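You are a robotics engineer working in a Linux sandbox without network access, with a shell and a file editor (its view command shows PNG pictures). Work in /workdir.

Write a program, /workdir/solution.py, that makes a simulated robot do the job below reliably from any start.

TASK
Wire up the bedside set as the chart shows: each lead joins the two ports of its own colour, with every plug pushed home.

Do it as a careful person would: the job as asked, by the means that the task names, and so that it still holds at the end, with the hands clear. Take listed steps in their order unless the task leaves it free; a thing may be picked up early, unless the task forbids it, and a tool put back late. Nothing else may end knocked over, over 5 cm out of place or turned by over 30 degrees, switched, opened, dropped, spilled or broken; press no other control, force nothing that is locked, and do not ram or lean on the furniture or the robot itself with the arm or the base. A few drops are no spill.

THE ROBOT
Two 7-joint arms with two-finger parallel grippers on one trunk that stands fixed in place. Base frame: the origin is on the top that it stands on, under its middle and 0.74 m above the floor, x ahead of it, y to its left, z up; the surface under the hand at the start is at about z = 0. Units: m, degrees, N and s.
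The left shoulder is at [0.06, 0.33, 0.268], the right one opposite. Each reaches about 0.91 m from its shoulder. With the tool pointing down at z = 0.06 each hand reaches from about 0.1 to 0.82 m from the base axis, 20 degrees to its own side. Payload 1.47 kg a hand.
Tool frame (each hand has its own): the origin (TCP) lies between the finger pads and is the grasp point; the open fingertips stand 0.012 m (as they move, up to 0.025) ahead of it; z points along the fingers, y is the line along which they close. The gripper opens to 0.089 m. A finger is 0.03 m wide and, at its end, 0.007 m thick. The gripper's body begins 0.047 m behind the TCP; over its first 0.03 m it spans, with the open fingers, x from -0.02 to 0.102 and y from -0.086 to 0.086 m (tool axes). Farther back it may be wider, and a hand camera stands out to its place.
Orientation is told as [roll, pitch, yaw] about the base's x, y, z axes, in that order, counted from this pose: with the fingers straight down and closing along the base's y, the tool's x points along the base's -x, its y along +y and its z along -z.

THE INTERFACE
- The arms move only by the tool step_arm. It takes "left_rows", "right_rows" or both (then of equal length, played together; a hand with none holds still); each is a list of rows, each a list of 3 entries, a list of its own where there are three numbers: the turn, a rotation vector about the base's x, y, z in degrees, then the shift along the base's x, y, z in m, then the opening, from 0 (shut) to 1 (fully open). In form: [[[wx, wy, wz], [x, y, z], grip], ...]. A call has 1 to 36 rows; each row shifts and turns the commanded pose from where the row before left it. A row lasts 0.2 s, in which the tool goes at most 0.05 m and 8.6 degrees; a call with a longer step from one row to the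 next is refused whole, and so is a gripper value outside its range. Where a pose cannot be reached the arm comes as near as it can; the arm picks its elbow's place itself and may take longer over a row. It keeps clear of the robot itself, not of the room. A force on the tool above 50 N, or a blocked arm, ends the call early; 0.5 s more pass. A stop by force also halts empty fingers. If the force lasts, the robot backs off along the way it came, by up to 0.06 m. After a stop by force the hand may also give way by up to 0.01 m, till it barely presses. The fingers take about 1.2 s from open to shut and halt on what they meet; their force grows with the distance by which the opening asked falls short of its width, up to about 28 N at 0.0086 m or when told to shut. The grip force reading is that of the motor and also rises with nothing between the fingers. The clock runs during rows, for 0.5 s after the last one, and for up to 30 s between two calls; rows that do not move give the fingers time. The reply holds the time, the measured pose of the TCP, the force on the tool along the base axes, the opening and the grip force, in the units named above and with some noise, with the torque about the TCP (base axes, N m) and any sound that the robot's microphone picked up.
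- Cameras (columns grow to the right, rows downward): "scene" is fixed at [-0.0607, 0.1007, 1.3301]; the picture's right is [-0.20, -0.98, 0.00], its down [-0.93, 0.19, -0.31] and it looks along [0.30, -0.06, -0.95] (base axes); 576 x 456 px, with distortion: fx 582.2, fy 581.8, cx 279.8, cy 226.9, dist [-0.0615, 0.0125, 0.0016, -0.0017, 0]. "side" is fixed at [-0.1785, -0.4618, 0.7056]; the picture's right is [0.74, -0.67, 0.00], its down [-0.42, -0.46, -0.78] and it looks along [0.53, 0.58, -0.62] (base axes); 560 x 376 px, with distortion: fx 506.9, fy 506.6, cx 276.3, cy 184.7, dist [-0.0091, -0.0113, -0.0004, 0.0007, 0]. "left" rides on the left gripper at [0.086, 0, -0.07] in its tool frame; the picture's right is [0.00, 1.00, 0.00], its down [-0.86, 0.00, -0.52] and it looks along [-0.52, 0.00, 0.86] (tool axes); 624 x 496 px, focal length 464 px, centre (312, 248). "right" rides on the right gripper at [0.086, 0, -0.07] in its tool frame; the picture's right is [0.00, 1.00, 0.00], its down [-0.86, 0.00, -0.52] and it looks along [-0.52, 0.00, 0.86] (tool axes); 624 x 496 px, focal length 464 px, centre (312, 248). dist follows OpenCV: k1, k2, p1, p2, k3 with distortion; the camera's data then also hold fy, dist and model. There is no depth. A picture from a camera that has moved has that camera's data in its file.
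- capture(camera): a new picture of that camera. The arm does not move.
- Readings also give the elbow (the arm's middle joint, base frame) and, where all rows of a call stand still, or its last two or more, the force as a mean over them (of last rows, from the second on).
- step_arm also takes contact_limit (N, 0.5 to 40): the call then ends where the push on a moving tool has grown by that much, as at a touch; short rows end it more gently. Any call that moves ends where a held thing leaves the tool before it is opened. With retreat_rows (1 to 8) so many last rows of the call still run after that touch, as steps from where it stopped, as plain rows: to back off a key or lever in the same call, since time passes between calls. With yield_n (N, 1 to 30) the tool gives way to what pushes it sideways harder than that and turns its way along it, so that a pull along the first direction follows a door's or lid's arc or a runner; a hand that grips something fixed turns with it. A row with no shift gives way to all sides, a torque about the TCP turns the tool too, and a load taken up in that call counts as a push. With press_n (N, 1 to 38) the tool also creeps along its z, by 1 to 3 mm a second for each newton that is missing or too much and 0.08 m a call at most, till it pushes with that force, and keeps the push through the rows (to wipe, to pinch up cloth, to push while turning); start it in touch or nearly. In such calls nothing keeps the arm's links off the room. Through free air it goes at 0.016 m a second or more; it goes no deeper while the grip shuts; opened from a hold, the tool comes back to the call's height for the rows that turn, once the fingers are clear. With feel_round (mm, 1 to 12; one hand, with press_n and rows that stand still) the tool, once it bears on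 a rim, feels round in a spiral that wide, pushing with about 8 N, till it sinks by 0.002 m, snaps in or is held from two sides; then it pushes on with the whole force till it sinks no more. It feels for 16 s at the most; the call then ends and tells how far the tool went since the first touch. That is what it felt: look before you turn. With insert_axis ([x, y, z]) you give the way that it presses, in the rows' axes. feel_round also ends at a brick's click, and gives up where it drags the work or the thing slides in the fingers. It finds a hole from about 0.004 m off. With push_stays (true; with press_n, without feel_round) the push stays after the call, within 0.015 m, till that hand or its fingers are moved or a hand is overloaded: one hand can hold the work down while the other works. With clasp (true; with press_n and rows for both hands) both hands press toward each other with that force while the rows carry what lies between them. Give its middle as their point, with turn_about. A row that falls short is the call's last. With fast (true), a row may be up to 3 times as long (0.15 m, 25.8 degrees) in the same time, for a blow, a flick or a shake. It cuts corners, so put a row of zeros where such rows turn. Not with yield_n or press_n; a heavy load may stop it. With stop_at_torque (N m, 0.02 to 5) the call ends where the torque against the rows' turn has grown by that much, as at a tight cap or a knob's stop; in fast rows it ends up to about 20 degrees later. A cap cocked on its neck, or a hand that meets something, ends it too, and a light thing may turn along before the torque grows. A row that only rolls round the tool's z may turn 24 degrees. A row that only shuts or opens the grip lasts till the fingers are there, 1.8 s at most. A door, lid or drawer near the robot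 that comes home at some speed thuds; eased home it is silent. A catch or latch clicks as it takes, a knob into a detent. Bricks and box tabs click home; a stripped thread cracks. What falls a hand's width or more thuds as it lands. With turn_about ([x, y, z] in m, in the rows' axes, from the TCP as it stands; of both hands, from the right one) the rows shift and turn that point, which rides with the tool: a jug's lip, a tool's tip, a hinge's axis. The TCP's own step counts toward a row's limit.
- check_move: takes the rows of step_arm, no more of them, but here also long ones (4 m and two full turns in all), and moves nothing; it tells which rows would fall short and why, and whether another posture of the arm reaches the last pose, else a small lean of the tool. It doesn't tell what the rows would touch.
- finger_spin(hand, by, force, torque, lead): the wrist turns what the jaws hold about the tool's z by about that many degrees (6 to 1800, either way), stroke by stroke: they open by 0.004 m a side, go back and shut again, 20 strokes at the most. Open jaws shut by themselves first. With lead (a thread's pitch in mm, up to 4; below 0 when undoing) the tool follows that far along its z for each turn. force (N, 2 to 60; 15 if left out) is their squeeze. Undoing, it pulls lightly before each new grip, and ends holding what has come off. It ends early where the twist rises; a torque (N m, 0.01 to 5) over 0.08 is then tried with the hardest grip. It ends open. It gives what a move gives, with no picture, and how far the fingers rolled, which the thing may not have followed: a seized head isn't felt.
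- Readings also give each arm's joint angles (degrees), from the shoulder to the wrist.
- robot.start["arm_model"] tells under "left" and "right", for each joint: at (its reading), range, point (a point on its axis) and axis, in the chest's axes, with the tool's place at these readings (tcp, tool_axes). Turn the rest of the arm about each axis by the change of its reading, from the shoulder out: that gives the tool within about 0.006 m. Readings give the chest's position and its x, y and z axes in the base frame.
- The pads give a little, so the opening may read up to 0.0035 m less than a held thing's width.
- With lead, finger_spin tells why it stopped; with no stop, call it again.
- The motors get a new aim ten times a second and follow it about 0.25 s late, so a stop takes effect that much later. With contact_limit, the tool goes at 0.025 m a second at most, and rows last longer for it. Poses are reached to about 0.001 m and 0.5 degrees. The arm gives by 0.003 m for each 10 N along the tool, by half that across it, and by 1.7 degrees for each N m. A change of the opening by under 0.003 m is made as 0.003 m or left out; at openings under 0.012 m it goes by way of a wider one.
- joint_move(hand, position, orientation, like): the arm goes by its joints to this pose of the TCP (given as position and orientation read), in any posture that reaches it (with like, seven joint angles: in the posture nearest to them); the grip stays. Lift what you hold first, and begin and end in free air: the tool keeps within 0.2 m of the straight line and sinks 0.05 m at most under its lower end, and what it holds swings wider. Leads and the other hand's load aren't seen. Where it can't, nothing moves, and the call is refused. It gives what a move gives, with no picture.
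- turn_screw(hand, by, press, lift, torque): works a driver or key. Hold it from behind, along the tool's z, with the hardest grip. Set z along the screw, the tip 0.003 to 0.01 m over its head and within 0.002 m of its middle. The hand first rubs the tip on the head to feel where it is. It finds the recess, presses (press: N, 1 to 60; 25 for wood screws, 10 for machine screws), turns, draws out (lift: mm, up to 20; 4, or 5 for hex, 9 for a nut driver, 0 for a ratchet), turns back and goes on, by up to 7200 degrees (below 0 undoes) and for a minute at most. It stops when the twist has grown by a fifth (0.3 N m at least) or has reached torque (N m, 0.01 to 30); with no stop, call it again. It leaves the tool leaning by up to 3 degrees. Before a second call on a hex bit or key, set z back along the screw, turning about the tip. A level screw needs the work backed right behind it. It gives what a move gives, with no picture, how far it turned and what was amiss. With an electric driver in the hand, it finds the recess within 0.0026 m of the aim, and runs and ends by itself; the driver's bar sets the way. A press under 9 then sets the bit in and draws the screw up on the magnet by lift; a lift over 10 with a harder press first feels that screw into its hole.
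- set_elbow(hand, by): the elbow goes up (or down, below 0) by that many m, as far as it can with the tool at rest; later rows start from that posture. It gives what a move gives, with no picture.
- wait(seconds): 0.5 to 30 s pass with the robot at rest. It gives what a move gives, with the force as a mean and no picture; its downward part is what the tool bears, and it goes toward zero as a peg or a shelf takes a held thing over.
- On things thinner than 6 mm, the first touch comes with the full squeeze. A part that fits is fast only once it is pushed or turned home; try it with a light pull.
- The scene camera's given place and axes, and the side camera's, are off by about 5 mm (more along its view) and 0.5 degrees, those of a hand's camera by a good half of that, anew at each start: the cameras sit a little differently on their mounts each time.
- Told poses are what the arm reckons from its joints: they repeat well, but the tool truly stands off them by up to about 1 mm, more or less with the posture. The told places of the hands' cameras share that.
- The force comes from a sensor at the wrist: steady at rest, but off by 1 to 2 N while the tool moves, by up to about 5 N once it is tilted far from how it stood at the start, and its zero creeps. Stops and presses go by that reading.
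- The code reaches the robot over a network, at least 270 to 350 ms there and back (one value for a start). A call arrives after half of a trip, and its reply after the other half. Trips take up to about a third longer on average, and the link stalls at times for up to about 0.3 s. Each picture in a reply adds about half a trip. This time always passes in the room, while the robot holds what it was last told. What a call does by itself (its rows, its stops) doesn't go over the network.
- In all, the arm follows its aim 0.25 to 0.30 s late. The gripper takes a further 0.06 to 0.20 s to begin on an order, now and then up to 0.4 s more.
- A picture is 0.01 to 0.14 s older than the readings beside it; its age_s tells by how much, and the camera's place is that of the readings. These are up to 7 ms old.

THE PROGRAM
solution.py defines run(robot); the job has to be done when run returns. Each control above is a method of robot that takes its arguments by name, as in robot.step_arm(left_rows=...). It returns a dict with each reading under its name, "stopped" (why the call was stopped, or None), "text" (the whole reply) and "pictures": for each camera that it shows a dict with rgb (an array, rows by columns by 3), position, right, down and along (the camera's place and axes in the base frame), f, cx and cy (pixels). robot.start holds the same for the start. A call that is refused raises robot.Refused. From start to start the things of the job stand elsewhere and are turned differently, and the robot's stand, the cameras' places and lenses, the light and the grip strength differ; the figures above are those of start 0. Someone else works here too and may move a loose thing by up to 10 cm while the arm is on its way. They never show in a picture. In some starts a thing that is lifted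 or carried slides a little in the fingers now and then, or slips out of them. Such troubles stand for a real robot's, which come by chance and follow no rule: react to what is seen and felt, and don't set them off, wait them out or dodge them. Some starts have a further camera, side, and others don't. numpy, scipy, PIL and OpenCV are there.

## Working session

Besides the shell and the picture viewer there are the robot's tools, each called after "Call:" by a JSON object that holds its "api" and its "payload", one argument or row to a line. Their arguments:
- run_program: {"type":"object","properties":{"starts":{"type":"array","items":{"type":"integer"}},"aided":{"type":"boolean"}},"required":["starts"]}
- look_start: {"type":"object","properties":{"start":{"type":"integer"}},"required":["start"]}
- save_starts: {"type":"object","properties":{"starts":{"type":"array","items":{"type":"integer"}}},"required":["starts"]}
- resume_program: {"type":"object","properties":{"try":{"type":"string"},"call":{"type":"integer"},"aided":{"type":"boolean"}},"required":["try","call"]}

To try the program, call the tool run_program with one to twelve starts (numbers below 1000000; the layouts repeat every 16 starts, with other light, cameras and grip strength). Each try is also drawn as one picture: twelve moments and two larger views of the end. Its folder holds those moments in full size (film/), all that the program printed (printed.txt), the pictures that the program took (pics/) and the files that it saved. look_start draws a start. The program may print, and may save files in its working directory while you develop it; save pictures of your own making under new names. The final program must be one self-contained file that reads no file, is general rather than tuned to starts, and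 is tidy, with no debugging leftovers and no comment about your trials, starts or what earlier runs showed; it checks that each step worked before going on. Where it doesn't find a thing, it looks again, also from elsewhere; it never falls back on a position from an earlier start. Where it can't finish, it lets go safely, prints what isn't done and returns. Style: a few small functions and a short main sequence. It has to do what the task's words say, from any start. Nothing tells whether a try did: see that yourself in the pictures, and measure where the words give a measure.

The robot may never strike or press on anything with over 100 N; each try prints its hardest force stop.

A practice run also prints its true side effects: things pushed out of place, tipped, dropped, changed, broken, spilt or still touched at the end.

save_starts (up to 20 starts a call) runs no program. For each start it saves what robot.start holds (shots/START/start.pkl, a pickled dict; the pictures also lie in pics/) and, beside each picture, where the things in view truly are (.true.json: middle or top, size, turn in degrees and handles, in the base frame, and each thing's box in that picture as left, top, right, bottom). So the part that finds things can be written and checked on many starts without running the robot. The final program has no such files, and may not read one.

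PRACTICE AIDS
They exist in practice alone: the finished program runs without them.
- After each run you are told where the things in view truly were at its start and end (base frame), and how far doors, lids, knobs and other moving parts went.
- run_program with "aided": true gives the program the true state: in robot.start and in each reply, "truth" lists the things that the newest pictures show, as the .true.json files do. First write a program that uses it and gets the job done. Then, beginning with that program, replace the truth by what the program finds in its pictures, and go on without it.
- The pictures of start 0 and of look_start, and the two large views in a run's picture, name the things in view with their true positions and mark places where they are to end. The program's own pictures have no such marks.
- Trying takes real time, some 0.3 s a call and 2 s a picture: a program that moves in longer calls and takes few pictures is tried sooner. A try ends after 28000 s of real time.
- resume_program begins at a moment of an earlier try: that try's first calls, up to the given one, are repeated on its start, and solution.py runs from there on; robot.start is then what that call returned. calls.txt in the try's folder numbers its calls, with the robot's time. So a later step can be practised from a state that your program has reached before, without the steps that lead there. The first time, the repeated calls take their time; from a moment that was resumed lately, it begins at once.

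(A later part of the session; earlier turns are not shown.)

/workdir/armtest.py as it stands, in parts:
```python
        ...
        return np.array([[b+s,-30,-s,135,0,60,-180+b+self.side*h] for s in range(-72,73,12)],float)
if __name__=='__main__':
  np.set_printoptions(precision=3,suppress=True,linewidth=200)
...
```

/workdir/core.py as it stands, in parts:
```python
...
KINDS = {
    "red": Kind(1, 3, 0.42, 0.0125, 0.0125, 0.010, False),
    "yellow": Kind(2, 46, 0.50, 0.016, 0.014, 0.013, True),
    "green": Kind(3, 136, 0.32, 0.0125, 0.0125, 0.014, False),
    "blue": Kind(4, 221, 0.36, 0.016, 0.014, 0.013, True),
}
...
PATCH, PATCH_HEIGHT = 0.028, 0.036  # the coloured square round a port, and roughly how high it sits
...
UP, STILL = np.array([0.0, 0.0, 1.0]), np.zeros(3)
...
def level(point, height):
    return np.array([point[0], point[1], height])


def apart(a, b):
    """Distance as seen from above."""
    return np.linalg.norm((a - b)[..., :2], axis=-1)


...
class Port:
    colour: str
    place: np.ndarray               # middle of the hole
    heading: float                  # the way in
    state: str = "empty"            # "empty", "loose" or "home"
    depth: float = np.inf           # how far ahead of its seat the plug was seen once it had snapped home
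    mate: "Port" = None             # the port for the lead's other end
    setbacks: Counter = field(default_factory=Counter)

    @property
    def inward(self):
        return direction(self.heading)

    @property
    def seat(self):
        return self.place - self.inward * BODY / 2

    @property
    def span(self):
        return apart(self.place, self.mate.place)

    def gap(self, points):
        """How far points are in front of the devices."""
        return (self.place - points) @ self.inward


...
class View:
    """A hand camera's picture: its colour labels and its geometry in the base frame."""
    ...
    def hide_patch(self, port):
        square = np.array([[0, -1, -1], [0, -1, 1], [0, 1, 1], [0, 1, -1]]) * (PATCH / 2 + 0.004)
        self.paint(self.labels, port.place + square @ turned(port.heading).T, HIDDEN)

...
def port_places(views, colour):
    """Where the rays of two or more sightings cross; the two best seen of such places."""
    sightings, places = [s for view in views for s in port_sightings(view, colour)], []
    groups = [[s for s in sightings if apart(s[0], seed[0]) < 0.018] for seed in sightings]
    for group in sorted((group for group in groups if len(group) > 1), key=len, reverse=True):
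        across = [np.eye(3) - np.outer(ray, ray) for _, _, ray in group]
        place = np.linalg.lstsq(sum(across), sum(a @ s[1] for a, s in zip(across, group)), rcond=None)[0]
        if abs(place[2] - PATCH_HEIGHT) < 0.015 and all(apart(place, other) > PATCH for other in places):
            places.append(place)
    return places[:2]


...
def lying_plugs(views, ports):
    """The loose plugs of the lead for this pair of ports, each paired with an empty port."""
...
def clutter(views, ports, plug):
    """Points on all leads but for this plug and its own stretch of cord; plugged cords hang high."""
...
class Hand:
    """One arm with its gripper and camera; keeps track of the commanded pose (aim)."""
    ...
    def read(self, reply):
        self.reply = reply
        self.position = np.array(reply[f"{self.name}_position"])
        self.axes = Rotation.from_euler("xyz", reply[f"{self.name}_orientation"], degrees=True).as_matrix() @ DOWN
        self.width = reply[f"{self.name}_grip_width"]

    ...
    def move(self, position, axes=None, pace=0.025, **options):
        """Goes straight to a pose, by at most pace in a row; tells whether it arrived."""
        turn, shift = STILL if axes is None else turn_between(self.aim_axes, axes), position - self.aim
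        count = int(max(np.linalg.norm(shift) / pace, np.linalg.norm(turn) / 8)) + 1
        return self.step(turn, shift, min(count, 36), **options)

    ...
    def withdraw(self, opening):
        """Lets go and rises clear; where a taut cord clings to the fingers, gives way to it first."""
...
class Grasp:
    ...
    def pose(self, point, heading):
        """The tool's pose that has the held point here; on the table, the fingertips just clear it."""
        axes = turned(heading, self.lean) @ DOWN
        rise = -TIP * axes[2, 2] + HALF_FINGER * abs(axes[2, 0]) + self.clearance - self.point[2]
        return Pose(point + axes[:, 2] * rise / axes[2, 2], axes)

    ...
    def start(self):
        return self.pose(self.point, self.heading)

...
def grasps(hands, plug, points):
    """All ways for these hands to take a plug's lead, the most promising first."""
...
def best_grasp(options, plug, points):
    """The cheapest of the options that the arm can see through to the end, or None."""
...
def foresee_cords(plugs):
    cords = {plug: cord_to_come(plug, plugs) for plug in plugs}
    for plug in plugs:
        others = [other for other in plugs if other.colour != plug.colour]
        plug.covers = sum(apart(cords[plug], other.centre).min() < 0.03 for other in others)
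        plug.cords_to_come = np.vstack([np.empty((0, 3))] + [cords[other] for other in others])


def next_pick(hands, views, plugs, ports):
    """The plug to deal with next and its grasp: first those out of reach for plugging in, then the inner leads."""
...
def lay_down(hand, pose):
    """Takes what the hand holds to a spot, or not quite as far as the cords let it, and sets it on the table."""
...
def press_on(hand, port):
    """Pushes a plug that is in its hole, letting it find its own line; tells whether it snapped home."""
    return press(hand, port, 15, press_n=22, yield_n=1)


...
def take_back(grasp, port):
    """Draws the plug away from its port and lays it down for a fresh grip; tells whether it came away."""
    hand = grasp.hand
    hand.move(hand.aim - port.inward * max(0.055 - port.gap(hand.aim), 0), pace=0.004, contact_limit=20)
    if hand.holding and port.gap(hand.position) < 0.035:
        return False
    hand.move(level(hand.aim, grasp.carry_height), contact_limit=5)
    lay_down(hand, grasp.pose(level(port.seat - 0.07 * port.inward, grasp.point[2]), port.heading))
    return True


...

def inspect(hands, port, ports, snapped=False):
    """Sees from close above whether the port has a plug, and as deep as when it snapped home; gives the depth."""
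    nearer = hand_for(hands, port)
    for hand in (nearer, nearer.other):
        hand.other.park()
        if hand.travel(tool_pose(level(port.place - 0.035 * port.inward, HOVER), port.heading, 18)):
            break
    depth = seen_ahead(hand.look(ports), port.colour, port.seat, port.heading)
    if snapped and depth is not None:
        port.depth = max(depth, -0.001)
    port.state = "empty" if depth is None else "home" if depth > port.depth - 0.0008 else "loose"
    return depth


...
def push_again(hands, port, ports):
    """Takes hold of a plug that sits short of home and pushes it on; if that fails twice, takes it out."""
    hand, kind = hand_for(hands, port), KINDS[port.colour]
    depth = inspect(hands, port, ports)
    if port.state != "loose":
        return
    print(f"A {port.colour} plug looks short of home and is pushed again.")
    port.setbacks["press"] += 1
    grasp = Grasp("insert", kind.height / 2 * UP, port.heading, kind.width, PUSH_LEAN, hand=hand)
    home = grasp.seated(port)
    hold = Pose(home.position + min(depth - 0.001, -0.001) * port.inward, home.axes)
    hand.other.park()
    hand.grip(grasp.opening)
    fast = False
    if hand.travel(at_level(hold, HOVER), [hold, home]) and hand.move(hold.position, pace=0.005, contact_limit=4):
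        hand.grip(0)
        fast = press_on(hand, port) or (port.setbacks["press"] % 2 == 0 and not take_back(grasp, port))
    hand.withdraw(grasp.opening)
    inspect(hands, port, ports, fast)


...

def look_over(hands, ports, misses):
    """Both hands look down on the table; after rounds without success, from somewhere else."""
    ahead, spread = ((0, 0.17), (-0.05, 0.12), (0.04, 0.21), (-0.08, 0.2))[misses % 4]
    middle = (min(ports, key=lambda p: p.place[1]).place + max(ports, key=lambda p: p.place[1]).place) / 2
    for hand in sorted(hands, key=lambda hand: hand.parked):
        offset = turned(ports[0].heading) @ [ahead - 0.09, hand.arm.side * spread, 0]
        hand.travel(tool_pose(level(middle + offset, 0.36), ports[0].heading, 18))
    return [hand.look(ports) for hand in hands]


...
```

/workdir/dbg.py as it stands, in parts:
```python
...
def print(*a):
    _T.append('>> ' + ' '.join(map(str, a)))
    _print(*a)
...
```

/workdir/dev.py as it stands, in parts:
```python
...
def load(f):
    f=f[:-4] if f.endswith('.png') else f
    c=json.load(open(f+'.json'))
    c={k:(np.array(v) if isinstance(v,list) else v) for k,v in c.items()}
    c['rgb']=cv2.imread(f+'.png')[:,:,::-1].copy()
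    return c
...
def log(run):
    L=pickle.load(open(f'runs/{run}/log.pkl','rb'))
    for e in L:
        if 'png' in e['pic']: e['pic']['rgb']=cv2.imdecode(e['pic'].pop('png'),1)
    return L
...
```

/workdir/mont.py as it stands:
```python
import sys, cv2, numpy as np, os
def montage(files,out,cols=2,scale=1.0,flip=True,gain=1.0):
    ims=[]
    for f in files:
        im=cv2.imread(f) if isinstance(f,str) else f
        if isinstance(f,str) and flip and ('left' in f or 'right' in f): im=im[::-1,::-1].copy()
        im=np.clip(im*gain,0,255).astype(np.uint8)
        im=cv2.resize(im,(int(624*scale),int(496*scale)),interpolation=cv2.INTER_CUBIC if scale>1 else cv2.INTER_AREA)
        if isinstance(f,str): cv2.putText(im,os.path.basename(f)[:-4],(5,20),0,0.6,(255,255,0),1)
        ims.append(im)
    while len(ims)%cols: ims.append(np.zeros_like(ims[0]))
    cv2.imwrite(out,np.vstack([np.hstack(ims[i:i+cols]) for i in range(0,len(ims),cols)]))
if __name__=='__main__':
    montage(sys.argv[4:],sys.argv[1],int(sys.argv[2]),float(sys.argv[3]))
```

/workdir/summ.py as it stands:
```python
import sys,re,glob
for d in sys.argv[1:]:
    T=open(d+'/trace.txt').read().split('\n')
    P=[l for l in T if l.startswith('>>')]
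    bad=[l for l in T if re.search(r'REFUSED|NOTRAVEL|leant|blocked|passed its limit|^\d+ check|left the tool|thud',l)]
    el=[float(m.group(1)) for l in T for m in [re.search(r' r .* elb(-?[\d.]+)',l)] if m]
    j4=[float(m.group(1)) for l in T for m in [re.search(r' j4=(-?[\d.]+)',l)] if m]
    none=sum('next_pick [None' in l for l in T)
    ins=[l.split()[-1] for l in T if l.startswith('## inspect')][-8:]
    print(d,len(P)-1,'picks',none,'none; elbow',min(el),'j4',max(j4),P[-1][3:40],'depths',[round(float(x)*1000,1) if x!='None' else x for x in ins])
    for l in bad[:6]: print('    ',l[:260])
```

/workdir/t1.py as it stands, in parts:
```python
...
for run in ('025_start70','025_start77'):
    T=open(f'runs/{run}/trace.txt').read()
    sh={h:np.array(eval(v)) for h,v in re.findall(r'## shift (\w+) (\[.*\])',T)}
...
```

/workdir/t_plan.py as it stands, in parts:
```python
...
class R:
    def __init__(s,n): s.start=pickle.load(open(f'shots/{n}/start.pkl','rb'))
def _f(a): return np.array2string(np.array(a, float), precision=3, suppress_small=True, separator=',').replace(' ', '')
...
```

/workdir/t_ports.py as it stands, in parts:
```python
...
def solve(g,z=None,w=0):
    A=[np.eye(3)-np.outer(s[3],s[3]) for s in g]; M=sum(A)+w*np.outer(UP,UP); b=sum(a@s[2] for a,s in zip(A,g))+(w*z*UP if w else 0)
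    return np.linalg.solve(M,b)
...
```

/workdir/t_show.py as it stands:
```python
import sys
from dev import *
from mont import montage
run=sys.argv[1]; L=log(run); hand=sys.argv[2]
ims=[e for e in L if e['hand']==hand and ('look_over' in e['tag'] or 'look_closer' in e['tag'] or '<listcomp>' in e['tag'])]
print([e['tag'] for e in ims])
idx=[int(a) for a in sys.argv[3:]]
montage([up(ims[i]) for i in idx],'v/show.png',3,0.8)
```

```bash
cd /workdir && python3 - <<'E'
s=open('core.py').read()
def rep(a,b):
    global s
    assert s.count(a)==1,(s.count(a),a)
    s=s.replace(a,b)
rep('''    """Where the rays of two or more sightings cross; the two best seen of such places."""
''','''    """Where the rays of two or more sightings cross, at about the patches' height; the two best seen such places."""
''')
rep('''        across = [np.eye(3) - np.outer(ray, ray) for _, _, ray in group]
        place = np.linalg.lstsq(sum(across), sum(a @ s[1] for a, s in zip(across, group)), rcond=None)[0]
        if abs(place[2] - PATCH_HEIGHT) < 0.015 and all(apart(place, other) > PATCH for other in places):
''','''        terms = [(np.eye(3) - np.outer(ray, ray), origin) for _, origin, ray in group]
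        terms.append((0.3 * np.outer(UP, UP), PATCH_HEIGHT * UP))
        place = np.linalg.solve(sum(weight for weight, _ in terms), sum(weight @ point for weight, point in terms))
        if abs(place[2] - PATCH_HEIGHT) < 0.01 and all(apart(place, other) > PATCH for other in places):
''')
rep('''    """Draws the plug away from its port and lays it down for a fresh grip; tells whether it came away."""
    hand = grasp.hand
    hand.move(hand.aim - port.inward * max(0.055 - port.gap(hand.aim), 0), pace=0.004, contact_limit=20)
    if hand.holding and port.gap(hand.position) < 0.035:
        return False
    hand.move(level(hand.aim, grasp.carry_height), contact_limit=5)
    lay_down(hand, grasp.pose(level(port.seat - 0.07 * port.inward, grasp.point[2]), port.heading))
    return True
''','''    """Draws the plug lightly away from its port and lays it down for a fresh grip; one that sticks stays in."""
    hand = grasp.hand
    hand.move(hand.aim - port.inward * max(0.055 - port.gap(hand.aim), 0), pace=0.001, contact_limit=6)
    if port.gap(hand.position) > 0.045:
        hand.move(level(hand.aim, grasp.carry_height), contact_limit=5)
        lay_down(hand, grasp.pose(level(port.seat - 0.07 * port.inward, grasp.point[2]), port.heading))
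''')
rep('''def inspect(hands, port, ports, snapped=False):
    """Sees from close above whether the port has a plug, and as deep as when it snapped home; gives the depth."""
''','''def inspect(hands, port, ports, felt_home=False):
    """Sees from close above whether the port has a plug, and as deep as when it was felt home; gives the depth."""
''')
rep('''    if snapped and depth is not None:
        port.depth = max(depth, -0.001)
''','''    if felt_home and depth is not None:
        port.depth = max(depth, -0.004)
''')
rep('''    depth: float = np.inf           # how far ahead of its seat the plug was seen once it had snapped home
''','''    depth: float = np.inf           # how far ahead of its seat the plug was seen when it had been felt home
''')
rep('''    """Takes hold of a plug that sits short of home and pushes it on; if that fails twice, takes it out."""
''','''    """Pushes on a plug that looks short of home. It snaps only once; one that won't snap at all is taken out."""
''')
rep('''    fast = False
''','''    felt_home = False
''')
rep('''        fast = press_on(hand, port) or (port.setbacks["press"] % 2 == 0 and not take_back(grasp, port))
    hand.withdraw(grasp.opening)
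    inspect(hands, port, ports, fast)
''','''        felt_home = press_on(hand, port) or (hand.holding and np.isfinite(port.depth))
        if not felt_home and port.setbacks["press"] % 2 == 0:
            take_back(grasp, port)
    hand.withdraw(grasp.opening)
    inspect(hands, port, ports, felt_home)
''')
open('core.py','w').write(s)
E
awk 'length>120{print FILENAME":"NR": "length}' core.py
python3 - <<'E'
import os; os.chdir('/workdir')
import sys; sys.path.insert(0,'.')
import re,glob
from dev import *; from core import *
for d in sorted(glob.glob('runs/027_*')):
    t=open(d+'/trace.txt').read(); run=d[5:]
    sh={h:np.array(eval(v)) for h,v in re.findall(r'## shift (\w+) (\S+)',t)}
    V=[View(e['pic'],sh[e['hand']]) for e in log(run) if 'survey' in e['tag']]
    P=np.array([p for c in KINDS for p in port_places(V,c)]); print(run,len(V),len(P),(P[:,0]*1000).round(1),(P[:,2]*1000).round(1))
E
python3 summ.py runs/027_* | cut -c1-250; grep -n '^## next\|^>>\|^## take\|^## aim' runs/027_start127/trace.txt | cut -c1-200 | tail -42
```

```text
027_start102 8 8 [428.8 428.  427.5 430.3 428.8 428.4 428.2 426.1] [35.5 36.8 35.6 34.8 35.7 36.6 35.5 36.1]
027_start104 8 8 [428.1 429.1 427.9 427.6 428.2 429.2 427.6 428.4] [36.7 36.4 36.6 36.9 36.8 36.5 37.1 36.5]
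027_start105 8 8 [427.4 428.6 425.9 425.8 427.9 428.7 426.5 426.1] [36.1 36.  36.1 36.7 35.9 36.1 36.5 35.9]
027_start108 8 8 [428.8 429.6 428.  428.3 428.4 429.  428.3 428.3] [36.  36.5 36.1 36.2 36.4 36.4 36.  36.4]
027_start109 8 8 [427.2 426.5 427.5 427.  427.4 426.9 427.4 428.3] [35.8 36.4 36.1 36.2 35.8 36.  36.  35.5]
027_start110 8 8 [426.4 427.6 427.7 426.6 426.7 427.2 426.4 428.2] [36.5 36.  35.9 36.6 36.3 36.1 36.7 35.7]
027_start113 8 8 [428.2 429.7 426.8 427.1 428.3 429.9 427.4 427.7] [36.7 36.3 36.9 36.7 36.8 36.3 37.  35.3]
027_start114 8 8 [428.4 428.5 428.9 428.8 428.1 428.6 428.3 428.6] [36.7 36.5 36.2 36.4 37.  36.5 36.8 36.2]
027_start123 8 8 [428.4 426.1 428.5 427.3 428.8 427.8 428.5 427.7] [34.8 36.2 34.9 36.2 34.2 34.8 34.9 36.2]
027_start127 8 8 [428.6 427.4 428.1 428.5 428.3 427.3 428.6 427.8] [35.4 36.3 35.9 35.7 35.6 36.2 35.4 36.5]
runs/027_start102 46 picks 0 none; elbow -0.487 j4 178.0 Not done: the yellow port at y = 0.04 depths [-3.6, -5.7, -5.7, -3.1, -3.1, -5.4, -5.4, -3.2]
     177 t=356 r step_ lift<deliver [0.3199,-0.2384,0.0606] [-0.2,-8.1,22.7] F[-0.3,-0.3,-0.1] w0.0 elb-0.413 j4=173 j7=-161  ['stopped in row 2 (right hand): the held thing left the tool; the commanded pose is now the measured one']
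runs/027_start104 8 picks 0 none; elbow -0.393 j4 178.0 All plugs are home. depths [1.0, 0.6, 1.5, 1.8, 1.6, 2.5, 1.6, 1.0]
runs/027_start105 10 picks 0 none; elbow -0.418 j4 178.0 All plugs are home. depths [1.0, 0.8, 1.0, 1.9, 2.6, 2.8, 2.0, 1.6]
     174 t=330 r step_ lift<deliver [0.2539,-0.0735,0.051] [0.,-8.,18.8] F[0.1,0.,0.2] w0.0 elb-0.324 j4=164 j7=-134  ['stopped in row 1 (right hand): the held thing left the tool; the commanded pose is now the measured one']
runs/027_start108 10 picks 0 none; elbow -0.465 j4 176.0 All plugs are home. depths [0.0, 1.5, 2.3, 1.1, 1.9, 0.9, 1.3, 0.5]
runs/027_start109 9 picks 0 none; elbow -0.462 j4 178.0 All plugs are home. depths [2.0, 1.6, 0.6, 0.8, 1.0, 1.6, 1.3, 0.1]
runs/027_start110 9 picks 0 none; elbow -0.461 j4 178.0 All plugs are home. depths [0.5, 1.0, 1.6, 2.3, 2.1, 3.1, 1.3, 1.1]
runs/027_start113 14 picks 0 none; elbow -0.47 j4 175.0 All plugs are home. depths [-0.1, -0.1, 1.6, 2.4, 2.4, 2.3, 2.1, 0.6]
runs/027_start114 9 picks 0 none; elbow -0.399 j4 172.0 All plugs are home. depths [1.5, 1.5, 1.9, 1.5, 1.0, 1.1, 1.0, 1.8]
runs/027_start123 12 picks 0 none; elbow -0.37 j4 177.0 All plugs are home. depths [2.3, 0.5, -0.6, -0.2, 0.5, 1.1, 2.1, 2.3]
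runs/027_start127 16 picks 0 none; elbow -0.484 j4 178.0 All plugs are home. depths [1.0, 0.8, 0.5, -0.6, -0.2, 1.1, 1.5, 2.3]
     333 t=707 l step_ push_home<deliver [0.3968,-0.1095,0.0567] [-0.4,-8.1,-0.2] F[0.3,0.1,0.] w0.0 elb0.267 j4=110 j7=-90  ['the left tool went since the first touch: [0.0073, 0.0004, 0.001]', 'stopped in row 4 (left hand): the held thing left the 
122:## take True
137:>> pick green right insert held=True: home
143:## next_pick [Plug(red [0.4023,-0.1455] h-4 m0.65 c28 v0 ->-0.06) Grasp(right insert [0.3954,-0.145] h-4 sk0 le-8 cost0.1 end[0.4055,-0.06] h-0)]
146:## aim_again Grasp(right insert [0.3959,-0.1443] h-3 sk0 le-8 cost0.1 end[0.4055,-0.06] h-0)
154:## take True
170:>> pick red right insert held=True: home
176:## next_pick [Plug(red [0.3474,-0.277] h38 m0.71 c28 v0 ->-0.28) Grasp(right insert [0.3419,-0.2813] h38 sk0 le-8 cost0.0 end[0.4032,-0.28] h-0)]
179:## aim_again Grasp(right insert [0.3429,-0.2808] h36 sk0 le-8 cost0.0 end[0.4032,-0.28] h-0)
187:## take True
202:>> pick red right insert held=True: home
207:## next_pick [Plug(blue [0.3405,0.2793] h-30 m0.72 c28 v0 ->0.29) Grasp(left insert [0.3344,0.2828] h-30 sk0 le-8 cost0.0 end[0.4035,0.295] h-0)]
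210:## aim_again Grasp(left insert [0.3344,0.2827] h-31 sk0 le-8 cost0.0 end[0.4035,0.295] h-0)
218:## take True
233:>> pick blue left insert held=True: home
238:## next_pick [Plug(blue [0.2467,-0.0279] h-18 m0.79 c15 v0 ->-0.01) Grasp(right insert [0.2401,-0.0257] h-18 sk0 le-8 cost0.4 end[0.4051,-0.0097] h-0)]
241:## aim_again Grasp(right insert [0.2392,-0.0265] h-16 sk0 le-8 cost0.5 end[0.4051,-0.0097] h-0)
249:## take True
264:>> pick blue right insert held=True: home
268:## next_pick [Plug(green [0.3416,-0.0556] h39 m0.69 c12 v0 ->-0.11) Grasp(right drag [0.2987,-0.1037] h78 sk0 le0 cost9.2 end[0.3097,-0.1402] h39)]
271:## aim_again Grasp(right drag [0.2877,-0.1218] h70 sk0 le0 cost4.9 end[0.2818,-0.1588] h38)
279:## take True
295:>> pick green right drag held=True: empty
299:## next_pick [Plug(green [0.273,-0.1046] h56 m0.72 c28 v0 ->-0.11) Grasp(right drag [0.3025,-0.2245] h172 sk0 le0 cost7.3 end[0.3328,-0.2496] h144)]
302:## aim_again Grasp(right drag [0.242,-0.2076] h96 sk0 le0 cost8.1 end[0.2805,-0.2835] h96)
308:## take False
309:>> A green plug could not be gripped.
314:>> pick green right drag held=False: empty
320:## next_pick [Plug(green [0.2751,-0.103] h56 m0.78 c28 v0 ->-0.11) Grasp(right insert [0.2711,-0.1088] h56 sk-8 le-8 cost8.7 end[0.4045,-0.11] h-0)]
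322:## aim_again Grasp(right insert [0.2713,-0.109] h56 sk-8 le-8 cost8.4 end[0.4045,-0.11] h-0)
330:## take False
331:>> A green plug could not be gripped.
336:>> pick green right insert held=False: empty
342:## next_pick [Plug(green [0.2836,-0.1027] h48 m0.78 c28 v0 ->-0.11) Grasp(left drag [0.2942,-0.22] h165 sk0 le0 cost7.2 end[0.3252,-0.2414] h141)]
345:## aim_again Grasp(left insert [0.281,-0.1078] h48 sk0 le-8 cost7.4 end[0.4045,-0.11] h-0)
356:## take True
367:>> A green plug slipped out of the fingers.
375:>> pick green left drag held=True: empty
379:## next_pick [Plug(green [0.3756,-0.1215] h6 m0.77 c6 v0 ->-0.11) Grasp(right insert [0.3687,-0.1223] h6 sk0 le-8 cost1.1 end[0.4045,-0.11] h-0)]
382:## aim_again Grasp(right insert [0.368,-0.1216] h3 sk0 le-8 cost1.1 end[0.4045,-0.11] h-0)
390:## take True
405:>> pick green right insert held=True: home
444:>> All plugs are home.
```

```bash
cd /workdir && cat > t_dec.py <<'E'
import pickle,sys,re
from dev import *
import core; from core import *
class R:
    def __init__(s,n): s.start=pickle.load(open(f'shots/{n}/start.pkl','rb'))
def _f(a): return np.array2string(np.array(a, float), precision=3, suppress_small=True, separator=',').replace(' ', '')
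def decisions(run):
    n=int(run.split('start')[1])%16; rb=R(n); hands=[Hand(rb,'left'),Hand(rb,'right')]
    t=open(f'runs/{run}/trace.txt').read(); sh={h:np.array(eval(v)) for h,v in re.findall(r'## shift (\w+) (\S+)',t)}
    L=log(run); views=[View(e['pic'],sh[e['hand']]) for e in L if 'survey' in e['tag']]
    ports=[Port(c,p,0.) for c in KINDS for p in port_places(views,c)]
    for a,b in zip(ports[::2],ports[1::2]): a.mate,b.mate=b,a
    for hand in hands: hand.arm.outer_limit=max(hand.arm.outer_limit,max(hand.arm.side*p.place[1] for p in ports)+0.2)
    O=[e for e in L if 'look_over' in e['tag']]; k=-1; last=None
    for l in t.split('\n'):
        if l.startswith('## next_pick'):
            k+=1; m=re.search(r'Plug\((\w+) .*->(-?[\d.]+)\)',l)
            if m: last=min([p for p in ports if p.colour==m[1]],key=lambda p:abs(p.place[1]-float(m[2])))
            V=[View(e['pic'],sh[e['hand']]) for e in O[2*k:2*k+2]]
            for v in V:
                for p in ports: v.hide_patch(p)
            yield k,hands,V,ports,l,O[2*k+1]
        if l.startswith('>>') and l.endswith('home') and 'short' not in l: last.state='home'
if __name__=='__main__':
    run=sys.argv[1]; want=[int(a) for a in sys.argv[2:]]
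    for k,hands,V,ports,l,e in decisions(run):
        if k not in want: continue
        print(run,k,l[13:140])
        plugs=[plug for port in ports[::2] for plug in lying_plugs(V,[port,port.mate])]
        foresee_cords(plugs)
        for plug in plugs:
            if plug.colour not in ('red','green'): continue
            pts=clutter(V,ports,plug); o=grasps(hands,plug,pts); g=best_grasp(o,plug,pts)
            print('  ',plug.colour,_f(plug.centre[:2]),round(plug.heading),'v',plug.covers,g and (g.hand.name,g.style,g.skew,g.lean,g.clearance,float(round(g.cost,1)),_f(g.end.position[:2])),'total %.1f'%(g.cost+4*plug.port.gap(plug.centre)+8*plug.port.span), {s:round(float(min([x.cost for x in o if x.style==s] or [99])),1) for s in('insert','carry','drag')})
        p,g=next_pick(hands,V,plugs,ports); print('  ->',p.colour,_f(p.centre[:2]),g.style)
E
python3 t_dec.py 026_start111 1 3 4; python3 t_dec.py 026_start97 2 3 4 6 7 8; grep -n '^## next' runs/027_start113/trace.txt | cut -c1-170; python3 t_show.py 026_start97 right 0 3 4 7 9 11
```

```text
026_start111 1 [Plug(red [0.4171,-0.3774] h17 m0.69 c28 v0 ->-0.28) Grasp(right carry [0.4019,-0.3821] h17 sk-8 le-8 cost2.1 end[0.3343,-0.280
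   red [0.417,-0.377] 17 v 0 ('right', 'carry', -8, -8, 0.0007, 2.1, '[0.334,-0.28]') total 3.9 {'insert': 99.0, 'carry': 1.8, 'drag': 2.1}
   red [0.404,-0.142] 8 v 0 ('right', 'insert', 0, -8, 0.0007, 0.1, '[0.405,-0.06]') total 2.0 {'insert': 0.1, 'carry': 1.4, 'drag': 4.3}
   green [0.378,-0.212] 38 v 0 ('right', 'insert', -24, -8, 0.0007, 0.8, '[0.404,-0.225]') total 1.9 {'insert': 0.1, 'carry': 1.4, 'drag': 2.0}
   green [0.35,-0.139] -6 v 0 ('right', 'drag', 0, 0, 0.0007, 2.8, '[0.228,-0.078]') total 4.0 {'insert': 6.7, 'carry': 7.4, 'drag': 2.1}
  -> red [0.417,-0.377] carry
026_start111 3 [Plug(green [0.3773,-0.2109] h33 m0.69 c28 v0 ->-0.23) Grasp(right insert [0.3714,-0.2147] h33 sk-16 le-8 cost0.6 end[0.4043,-0
   red [0.343,-0.273] 44 v 0 ('right', 'insert', 0, -8, 0.0007, 0.0, '[0.404,-0.28]') total 2.1 {'insert': 0.0, 'carry': 1.2, 'drag': 1.9}
   red [0.404,-0.143] 3 v 0 ('right', 'insert', 0, -8, 0.0007, 0.1, '[0.405,-0.06]') total 2.0 {'insert': 0.1, 'carry': 1.4, 'drag': 6.6}
   green [0.35,-0.135] -16 v 0 ('right', 'drag', 0, 0, 0.0007, 3.6, '[0.218,-0.077]') total 4.8 {'insert': 6.8, 'carry': 7.7, 'drag': 2.8}
   green [0.377,-0.211] 33 v 0 ('right', 'insert', -16, -8, 0.0007, 0.6, '[0.404,-0.225]') total 1.7 {'insert': 0.1, 'carry': 1.2, 'drag': 2.0}
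  -> green [0.377,-0.211] insert
026_start111 4 [Plug(red [0.4037,-0.1444] h-2 m0.66 c28 v0 ->-0.06) Grasp(right insert [0.3967,-0.1441] h-2 sk0 le-8 cost0.1 end[0.4048,-0.059
   red [0.343,-0.273] 43 v 0 ('right', 'insert', 0, -8, 0.0007, 0.0, '[0.404,-0.28]') total 2.1 {'insert': 0.0, 'carry': 1.2, 'drag': 1.9}
   red [0.404,-0.144] -2 v 0 ('right', 'insert', 0, -8, 0.0007, 0.1, '[0.405,-0.06]') total 2.0 {'insert': 0.1, 'carry': 1.4, 'drag': 4.3}
   green [0.353,-0.124] -19 v 0 ('right', 'drag', 0, 0, 0.0007, 4.3, '[0.248,-0.081]') total 5.5 {'insert': 5.2, 'carry': 6.1, 'drag': 2.1}
  -> red [0.404,-0.144] insert
026_start97 2 [Plug(red [0.3743,-0.3786] h5 m0.70 c28 v0 ->-0.28) Grasp(right insert [0.3673,-0.3793] h5 sk0 le-8 cost0.0 end[0.4044,-0.28] h
   red [0.415,-0.146] -11 v 1 ('right', 'carry', 0, -8, 0.0007, 2.0, '[0.334,-0.059]') total 3.8 {'insert': 3.4, 'carry': 1.6, 'drag': 2.0}
   red [0.374,-0.379] 5 v 0 ('right', 'insert', 0, -8, 0.0007, 0.0, '[0.405,-0.28]') total 2.0 {'insert': 0.0, 'carry': 1.2, 'drag': 1.9}
   green [0.279,-0.14] 21 v 0 ('right', 'drag', 0, 0, 0.0007, 3.4, '[0.188,-0.124]') total 5.0 {'insert': 6.6, 'carry': 7.1, 'drag': 2.1}
   green [0.338,-0.229] 47 v 0 ('right', 'insert', -24, -8, 0.0007, 0.8, '[0.405,-0.225]') total 2.1 {'insert': 0.1, 'carry': 1.2, 'drag': 2.0}
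  -> red [0.374,-0.379] insert
026_start97 3 [Plug(green [0.3389,-0.2299] h48 m0.70 c28 v0 ->-0.22) Grasp(right insert [0.3342,-0.2351] h48 sk-24 le-8 cost0.8 end[0.4048,-0
   red [0.415,-0.146] -8 v 1 ('right', 'carry', 0, -8, 0.0007, 2.0, '[0.334,-0.059]') total 3.8 {'insert': 3.4, 'carry': 1.6, 'drag': 2.0}
   green [0.276,-0.134] 25 v 0 ('right', 'drag', 0, 0, 0.0007, 3.9, '[0.182,-0.138]') total 5.4 {'insert': 7.6, 'carry': 8.7, 'drag': 2.3}
   green [0.339,-0.23] 48 v 0 ('right', 'insert', -24, -8, 0.0007, 0.8, '[0.405,-0.225]') total 2.1 {'insert': 0.1, 'carry': 1.2, 'drag': 4.2}
  -> green [0.339,-0.23] insert
026_start97 4 [Plug(blue [0.3458,-0.0098] h9 m0.78 c28 v0 ->-0.01) Grasp(right insert [0.3389,-0.0109] h9 sk0 le-8 cost0.2 end[0.4038,-0.0095
   red [0.415,-0.147] -10 v 1 ('right', 'carry', 0, -8, 0.0007, 2.0, '[0.334,-0.059]') total 3.8 {'insert': 3.4, 'carry': 1.6, 'drag': 2.0}
   green [0.276,-0.127] 14 v 0 ('right', 'drag', 0, 0, 0.0007, 5.0, '[0.287,-0.254]') total 6.5 {'insert': 7.4, 'carry': 7.8, 'drag': 2.1}
  -> blue [0.346,-0.01] insert
026_start97 6 [Plug(red [0.4147,-0.1466] h-9 m0.70 c28 v1 ->-0.06) Grasp(right carry [0.3989,-0.1441] h-9 sk0 le-8 cost2.0 end[0.3341,-0.0598
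   red [0.415,-0.147] -9 v 1 ('right', 'carry', 0, -8, 0.0007, 2.0, '[0.334,-0.059]') total 3.8 {'insert': 3.4, 'carry': 1.6, 'drag': 2.0}
   green [0.276,-0.127] 15 v 0 ('right', 'drag', 0, 0, 0.0007, 5.0, '[0.287,-0.254]') total 6.5 {'insert': 7.5, 'carry': 8.2, 'drag': 2.2}
  -> red [0.415,-0.147] carry
026_start97 7 [Plug(red [0.3553,-0.0605] h1 m0.68 c28 v1 ->-0.06) Grasp(left carry [0.3483,-0.0606] h1 sk0 le0 cost1.4 end[0.346,-0.0598] h0)
   red [0.355,-0.06] 0 v 1 ('right', 'carry', 0, 0, 0.0007, 1.3, '[0.346,-0.059]') total 3.4 {'insert': 3.2, 'carry': 1.3, 'drag': 2.1}
   green [0.255,-0.103] 49 v 0 ('right', 'drag', 0, 0, 0.0007, 4.0, '[0.29,-0.243]') total 5.6 {'insert': 5.9, 'carry': 5.5, 'drag': 3.6}
  -> red [0.355,-0.06] carry
026_start97 8 [Plug(red [0.3556,-0.0589] h1 m0.68 c28 v0 ->-0.06) Grasp(right insert [0.3486,-0.059] h1 sk0 le-8 cost0.2 end[0.4041,-0.0596] 
   red [0.356,-0.059] 1 v 0 ('right', 'insert', 0, -8, 0.0007, 0.2, '[0.404,-0.059]') total 2.2 {'insert': 0.2, 'carry': 1.3, 'drag': 2.1}
   green [0.251,-0.101] 53 v 0 ('right', 'drag', 0, 0, 0.0007, 4.2, '[0.299,-0.241]') total 5.9 {'insert': 6.5, 'carry': 6.4, 'drag': 3.8}
  -> red [0.356,-0.059] insert
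20:## next_pick [Plug(red [0.4166,-0.1455] h-11 m0.70 c28 v1 ->-0.06) Grasp(right carry [0.4008,-0.1424] h-11 sk0 le-8 cost2.0 end[0.3332,-0.0602] h0)]
47:## next_pick [Plug(yellow [0.3811,0.1751] h-38 m0.80 c28 v0 ->0.16) Grasp(right insert [0.3756,0.1794] h-38 sk0 le-8 cost0.3 end[0.4025,0.1591] h0)]
81:## next_pick [Plug(yellow [0.3275,0.0403] h-11 m0.77 c28 v0 ->0.04) Grasp(left insert [0.3206,0.0416] h-11 sk0 le-8 cost0.2 end[0.4022,0.0397] h0)]
113:## next_pick [Plug(red [0.3743,-0.377] h4 m0.68 c28 v0 ->-0.28) Grasp(right insert [0.3673,-0.3775] h4 sk0 le-8 cost0.0 end[0.4056,-0.2802] h0)]
145:## next_pick [Plug(green [0.3399,-0.2282] h48 m0.65 c28 v0 ->-0.22) Grasp(right insert [0.3352,-0.2335] h48 sk-24 le-8 cost0.8 end[0.4058,-0.225] h0)]
177:## next_pick [Plug(blue [0.3451,-0.0127] h8 m0.81 c28 v0 ->-0.01) Grasp(right insert [0.3381,-0.0137] h8 sk0 le-8 cost0.2 end[0.4029,-0.0101] h0)]
209:## next_pick [Plug(blue [0.2999,0.3051] h-6 m0.74 c28 v0 ->0.29) Grasp(left carry [0.2929,0.3058] h-6 sk0 le0 cost1.3 end[0.3364,0.2942] h0)]
234:## next_pick [Plug(blue [0.3422,0.2928] h-3 m0.72 c28 v0 ->0.29) Grasp(left insert [0.3352,0.2932] h-3 sk0 le-8 cost0.0 end[0.4046,0.2944] h0)]
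265:## next_pick [Plug(red [0.4182,-0.1555] h-19 m0.68 c28 v1 ->-0.06) Grasp(left carry [0.4031,-0.1502] h-19 sk16 le-8 cost2.5 end[0.3332,-0.0602] h0)]
289:## next_pick [Plug(green [0.265,-0.1073] h43 m0.64 c3 v0 ->-0.11) Grasp(right carry [0.2708,-0.1018] h43 sk0 le0 cost1.7 end[0.361,-0.1201] h0)]
313:## next_pick [Plug(green [0.3494,-0.1248] h-0 m0.72 c5 v0 ->-0.11) Grasp(right insert [0.3424,-0.1248] h-0 sk-8 le-8 cost0.4 end[0.404,-0.1099] h0)]
343:## next_pick [Plug(red [0.4098,-0.0359] h-26 m0.70 c28 v0 ->-0.06) Grasp(right drag [0.2868,-0.0392] h74 sk0 le0 cost4.5 end[0.2232,-0.0918] h87)]
366:## next_pick [Plug(red [0.2962,0.007] h18 m0.59 c28 v0 ->-0.06) Grasp(right drag [0.2624,-0.0054] h23 sk0 le0 cost3.7 end[0.2362,-0.0519] h5)]
389:## next_pick [Plug(red [0.2701,-0.0511] h2 m0.72 c19 v0 ->-0.06) Grasp(right insert [0.2631,-0.0512] h2 sk0 le-8 cost0.2 end[0.4032,-0.0599] h0)]
['22 look_over', '51 look_over', '79 look_over', '107 look_over', '135 look_over', '167 look_over', '196 look_over', '218 look_over', '240 look_over', '268 look_over', '290 look_over', '318 look_over', '335 look_over', '338 look_closer', '359 look_over']
```

View /workdir/v/show.png

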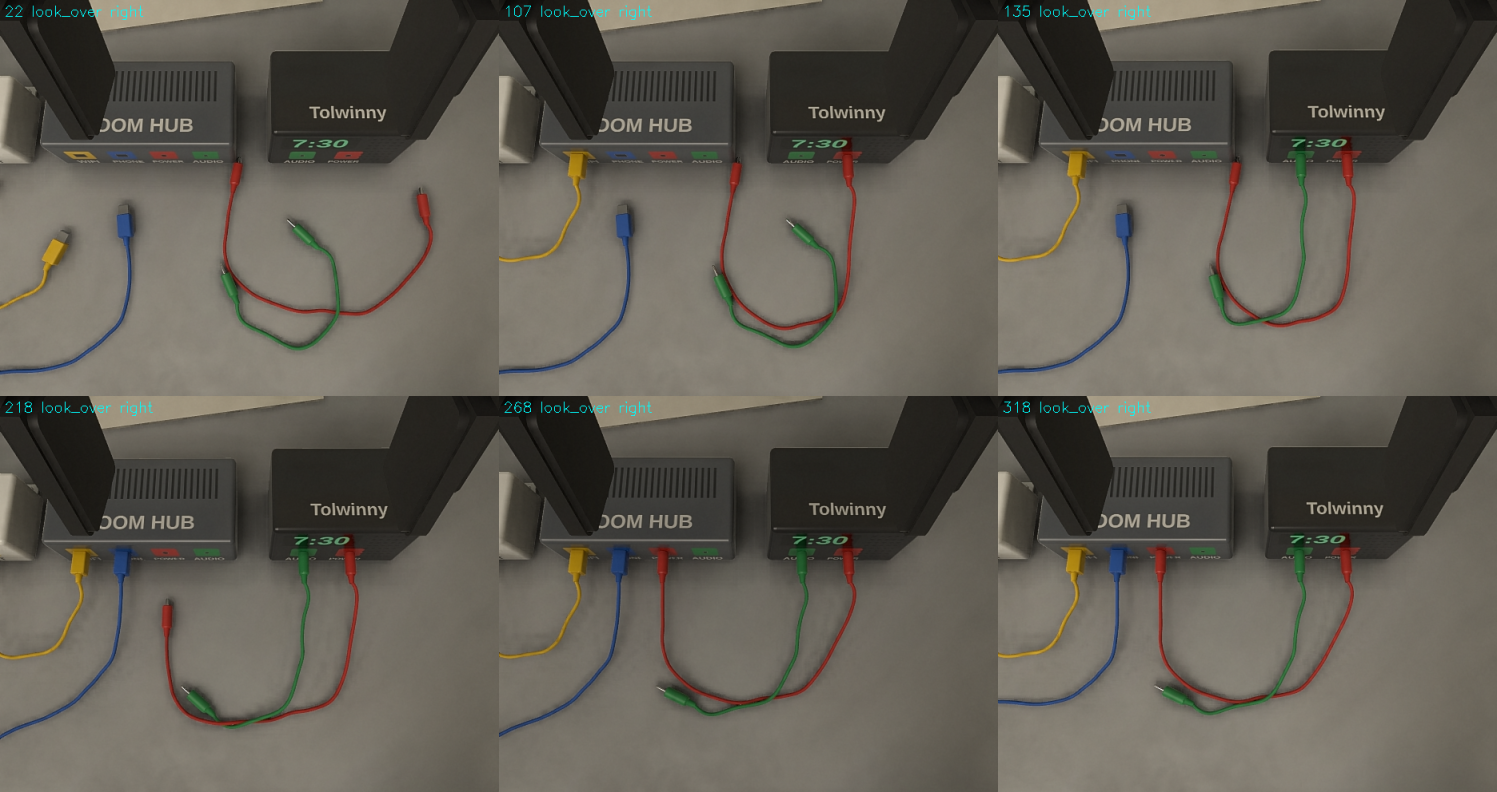

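```bash
cd /workdir && cat > inj.py <<'E'

# ---- fault injection
_cnt = Counter(); _press = press
def press(hand, port, rows, **o):
    _cnt['press'] += 1
    if _cnt['press'] in (1, 2) or (port.colour == 'green' and not _cnt['g'] > 1):
        _cnt['g'] += port.colour == 'green'
        o['press_n'] = 9 if 'feel_round' in o else 4
    return _press(hand, port, rows, **o)
_ah = all_home
def all_home(hands, ports):
    _cnt['ah'] += 1
    if _cnt['ah'] == 1: ports[0].depth += 0.003
    r = _ah(hands, ports)
    if _cnt['ah'] == 2: ports[6].state = 'empty'; return False
    return r
E
cat core.py dbg.py inj.py > solution.py
```

```text
(no output)
```

Call:
{"api": "run_program", "payload": {
  "starts": [102,99]
}}

```text
start 102: the program ran to its end; ended at 1481 s after 763 calls; force stops 0; side effects: none; picture: runs/028_start102/film.png
truly, at the start (base frame, m): blue lead middle [0.205, 0.139, 0.002]; blue plug middle [0.32, 0.295, 0.007], turned -105.0 degrees; blue plug middle [0.313, -0.024, 0.007], turned -91.0 degrees; yellow lead middle [0.306, 0.06, 0.003]; yellow plug middle [0.344, 0.148, 0.007], turned -72.0 degrees; yellow plug middle [0.399, 0.037, 0.007], turned -56.0 degrees; green lead middle [0.243, -0.206, 0.005]; green plug middle [0.289, -0.126, 0.007], turned -78.0 degrees; green plug middle [0.333, -0.232, 0.006], turned -59.0 degrees; red lead middle [0.262, -0.227, 0.002]; red plug middle [0.372, -0.115, 0.006], turned -94.0 degrees; red plug middle [0.364, -0.35, 0.006], turned -83.0 degrees; cordless handset middle [0.503, 0.362, 0.078], turned -90.0 degrees; wiring chart middle [0.707, -0.057, 0.15], turned -93.0 degrees
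truly, at the end (base frame, m): blue lead middle [0.298, 0.135, 0.014]; blue plug middle [0.415, 0.295, 0.036], turned -90.0 degrees; blue plug middle [0.416, -0.01, 0.036], turned -90.0 degrees; yellow lead middle [0.34, 0.1, 0.026]; yellow plug middle [0.415, 0.16, 0.036], turned -90.0 degrees; yellow plug middle [0.415, 0.04, 0.036], turned -90.0 degrees; green lead middle [0.34, -0.169, 0.026]; green plug middle [0.416, -0.11, 0.036], turned -90.0 degrees; green plug middle [0.416, -0.225, 0.036], turned -90.0 degrees; red lead middle [0.306, -0.166, 0.015]; red plug middle [0.414, -0.06, 0.036], turned -89.0 degrees; red plug middle [0.414, -0.28, 0.036], turned -90.0 degrees; cordless handset middle [0.503, 0.362, 0.078], turned -90.0 degrees
A red plug looks short of home and is pushed again.
All plugs are home.

start 99: the program ran to its end; ended at 1184 s after 628 calls; force stops 0; side effects: none; picture: runs/028_start99/film.png
truly, at the start (base frame, m): blue lead middle [0.215, 0.2, 0.002]; blue plug middle [0.378, 0.307, 0.007], turned -126.0 degrees; blue plug middle [0.259, 0.009, 0.007], turned -112.0 degrees; yellow lead middle [0.253, 0.16, 0.003]; yellow plug middle [0.347, 0.177, 0.007], turned -128.0 degrees; yellow plug middle [0.286, 0.07, 0.007], turned -112.0 degrees; green lead middle [0.285, -0.168, 0.003]; green plug middle [0.371, -0.128, 0.006], turned -112.0 degrees; green plug middle [0.342, -0.243, 0.006], turned -96.0 degrees; red lead middle [0.232, -0.155, 0.002]; red plug middle [0.352, -0.053, 0.006], turned -98.0 degrees; red plug middle [0.319, -0.286, 0.006], turned -84.0 degrees; wiring chart middle [0.657, 0.056, 0.15], turned -94.0 degrees; cordless handset middle [0.503, 0.362, 0.078], turned -90.0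 degrees
truly, at the end (base frame, m): blue lead middle [0.298, 0.135, 0.014]; blue plug middle [0.415, 0.295, 0.036], turned -90.0 degrees; blue plug middle [0.416, -0.01, 0.036], turned -90.0 degrees; yellow lead middle [0.34, 0.1, 0.026]; yellow plug middle [0.416, 0.16, 0.036], turned -90.0 degrees; yellow plug middle [0.416, 0.04, 0.036], turned -90.0 degrees; green lead middle [0.339, -0.168, 0.032]; green plug middle [0.416, -0.11, 0.036], turned -90.0 degrees; green plug middle [0.416, -0.225, 0.036], turned -90.0 degrees; red lead middle [0.306, -0.164, 0.015]; red plug middle [0.414, -0.06, 0.036], turned -90.0 degrees; red plug middle [0.414, -0.28, 0.036], turned -90.0 degrees; cordless handset middle [0.503, 0.362, 0.078], turned -90.0 degrees
A red plug looks short of home and is pushed again.
A blue plug could not be gripped.
A blue plug could not be gripped.
A blue plug could not be gripped.
All plugs are home.
```

```bash
cd /workdir && grep -n '^>>\|^## inspect' runs/028_start99/trace.txt | cut -c1-100 | awk '/inspect/{printf "%s ", $3; next}{print}'; echo; n=$(grep -n 'pick' runs/028_start99/trace.txt | grep '>>' | head -1 | cut -d: -f1); sed -n "$((n-14)),$((n))p" runs/028_start99/trace.txt | cut -c1-330;  echo; grep -n '^>>\|^## inspect' runs/028_start102/trace.txt | cut -c1-100 | awk '/inspect/{printf "%s ", $3; next}{print}'
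```

```text
None 51:>> pick green right insert held=True: empty
0.0015 84:>> pick yellow left insert held=True: home
0.0015 117:>> pick yellow left insert held=True: home
0.0019 149:>> pick red right insert held=True: home
0. 181:>> pick red right insert held=True: home
0.0018 212:>> pick green right insert held=True: home
0.0004 243:>> pick green right insert held=True: home
0.0014 273:>> pick blue left insert held=True: home
0.0029 304:>> pick blue left insert held=True: home
0.0005 0.0003 0.0014 0.0018 0.0031 0.0016 0.0016 0.0016 0.0019 325:>> A red plug looks short of home and is pushed again.
0.0019 -0.0001 0.0001 0.0015 0.002 0.0029 0.0016 0.0016 0.0014 376:>> pick blue right drag held=True: empty
399:>> pick blue right drag held=True: empty
422:>> pick blue right carry held=True: empty
435:>> A blue plug could not be gripped.
440:>> pick blue left drag held=False: empty
464:>> pick blue right carry held=True: empty
487:>> pick blue right carry held=True: empty
510:>> pick blue right carry held=True: empty
518:>> A blue plug could not be gripped.
519:>> pick blue right carry held=False: empty
544:>> pick blue left carry held=True: empty
567:>> pick blue left carry held=True: empty
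591:>> pick blue left carry held=True: empty
599:>> A blue plug could not be gripped.
600:>> pick blue right insert held=False: empty
624:>> pick blue right carry held=True: empty
0.0029 654:>> pick blue right insert held=True: home
0.0004 0.0004 0.0015 0.0018 0.0028 0.0016 0.0014 0.0014 673:>> All plugs are home.

## bring_to_port True
39 t=61 r step_ push_home<deliver [0.392,-0.2252,0.0575] [0.,-8.,0.2] F[-0.5,0.2,0.1] w0.0119 elb-0.325 j4=160 j7=-155  ["stopped in row 5 (right hand): the force on the tool changed by as much as was asked; the commanded pose now lies on the row's line, as far along as the tool got"]
40 t=65 r step_ push_home<deliver [0.3997,-0.2252,0.0583] [0.1,-7.2,0.4] F[-0.7,0.3,0.3] w0.0119 elb-0.323 j4=158 j7=-157  ['the right tool went since the first touch: [0.0078, 0.0003, 0.001]', 'stopped in row 10 (right hand): it sank and bears again, or is held from two sides; the commanded pose is now the measured one']
41 t=69 r step_ press_on<push_home [0.4,-0.2252,0.0587] [0.,-6.6,0.5] F[-4.6,-0.3,0.6] w0.0119 elb-0.323 j4=158 j7=-158  
42 t=75 r step_ take_back<deliver [0.3755,-0.2252,0.0592] [0.3,-7.,0.4] F[0.2,0.2,0.3] w0.0116 elb-0.330 j4=162 j7=-156  
43 t=76 r step_ take_back<deliver [0.3754,-0.2252,0.0779] [0.3,-7.,0.4] F[0.2,0.2,-0.4] w0.0116 elb-0.337 j4=162 j7=-157  
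44 t=78 r step_ lay_down<take_back [0.3444,-0.2252,0.0779] [0.2,-7.8,0.3] F[0.,0.4,0.] w0.0116 elb-0.348 j4=168 j7=-154  
45 t=82 r step_ lay_down<take_back [0.3436,-0.2251,0.029] [0.2,-7.7,0.4] F[-0.3,0.,0.] w0.0116 elb-0.324 j4=169 j7=-150  
46 t=83 r step_ grip<withdraw [0.3436,-0.225,0.029] [0.2,-7.7,0.4] F[-0.4,0.1,0.2] w0.0218 elb-0.324 j4=169 j7=-150  
47 t=86 r step_ withdraw<work_on [0.3407,-0.2249,0.0696] [0.2,-7.8,0.4] F[0.2,0.,0.1] w0.0218 elb-0.347 j4=169 j7=-153  
48 t=90 r step_ withdraw<work_on [0.3302,-0.2252,0.1615] [0.2,-7.8,0.4] F[-0.1,0.2,-0.1] w0.0218 elb-0.385 j4=164 j7=-155  
49 t=93 r step_ grip<withdraw [0.3302,-0.2253,0.1612] [0.2,-7.8,0.3] F[-0.1,0.3,-0.1] w0.0887 elb-0.384 j4=164 j7=-155  
50 t=95 r joint inspect<work_on [0.395,-0.2244,0.1605] [0.,17.9,0.6] F[-0.4,-0.1,-0.1] w0.0887 elb-0.358 j4=131 j7=-162 dq4 
## inspect None
>> pick green right insert held=True: empty

None 51:>> pick yellow left insert held=True: empty
0.001 84:>> pick yellow left insert held=True: home
0.0001 118:>> pick yellow right insert held=True: home
None 155:>> pick green right insert held=True: empty
0.0006 187:>> pick red right insert held=True: home
0.0008 219:>> pick green right insert held=True: home
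0.002 251:>> pick blue left insert held=True: home
0.0015 283:>> pick blue right insert held=True: home
307:>> pick red right carry held=True: empty
0.0013 338:>> pick green right insert held=True: home
0.0003 368:>> pick red right insert held=True: home
0.0009 0.0009 0.0011 0.0001 0.0016 -0.0002 0.0011 0.0019 0. 389:>> A red plug looks short of home and is pushed again.
0.001 0.001 0.0009 0.001 0.0013 0.0015 0.0001 0.0011 0.0019 442:>> pick blue right drag held=True: empty
465:>> pick blue right drag held=True: empty
488:>> pick blue right drag held=True: empty
512:>> pick blue left drag held=True: empty
536:>> pick blue left drag held=True: empty
560:>> pick blue left drag held=True: empty
583:>> pick blue left drag held=True: empty
607:>> pick blue left drag held=True: empty
630:>> pick blue left drag held=True: empty
654:>> pick blue right drag held=True: empty
677:>> pick blue right drag held=True: empty
700:>> pick blue right drag held=True: empty
723:>> pick blue right drag held=True: empty
746:>> pick blue right drag held=True: empty
770:>> pick blue right insert held=True: empty
0.0015 800:>> pick blue right insert held=True: home
0.0013 0.0008 0.0009 0.0009 0.0016 0. 0.001 0.002 819:>> All plugs are home.
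```

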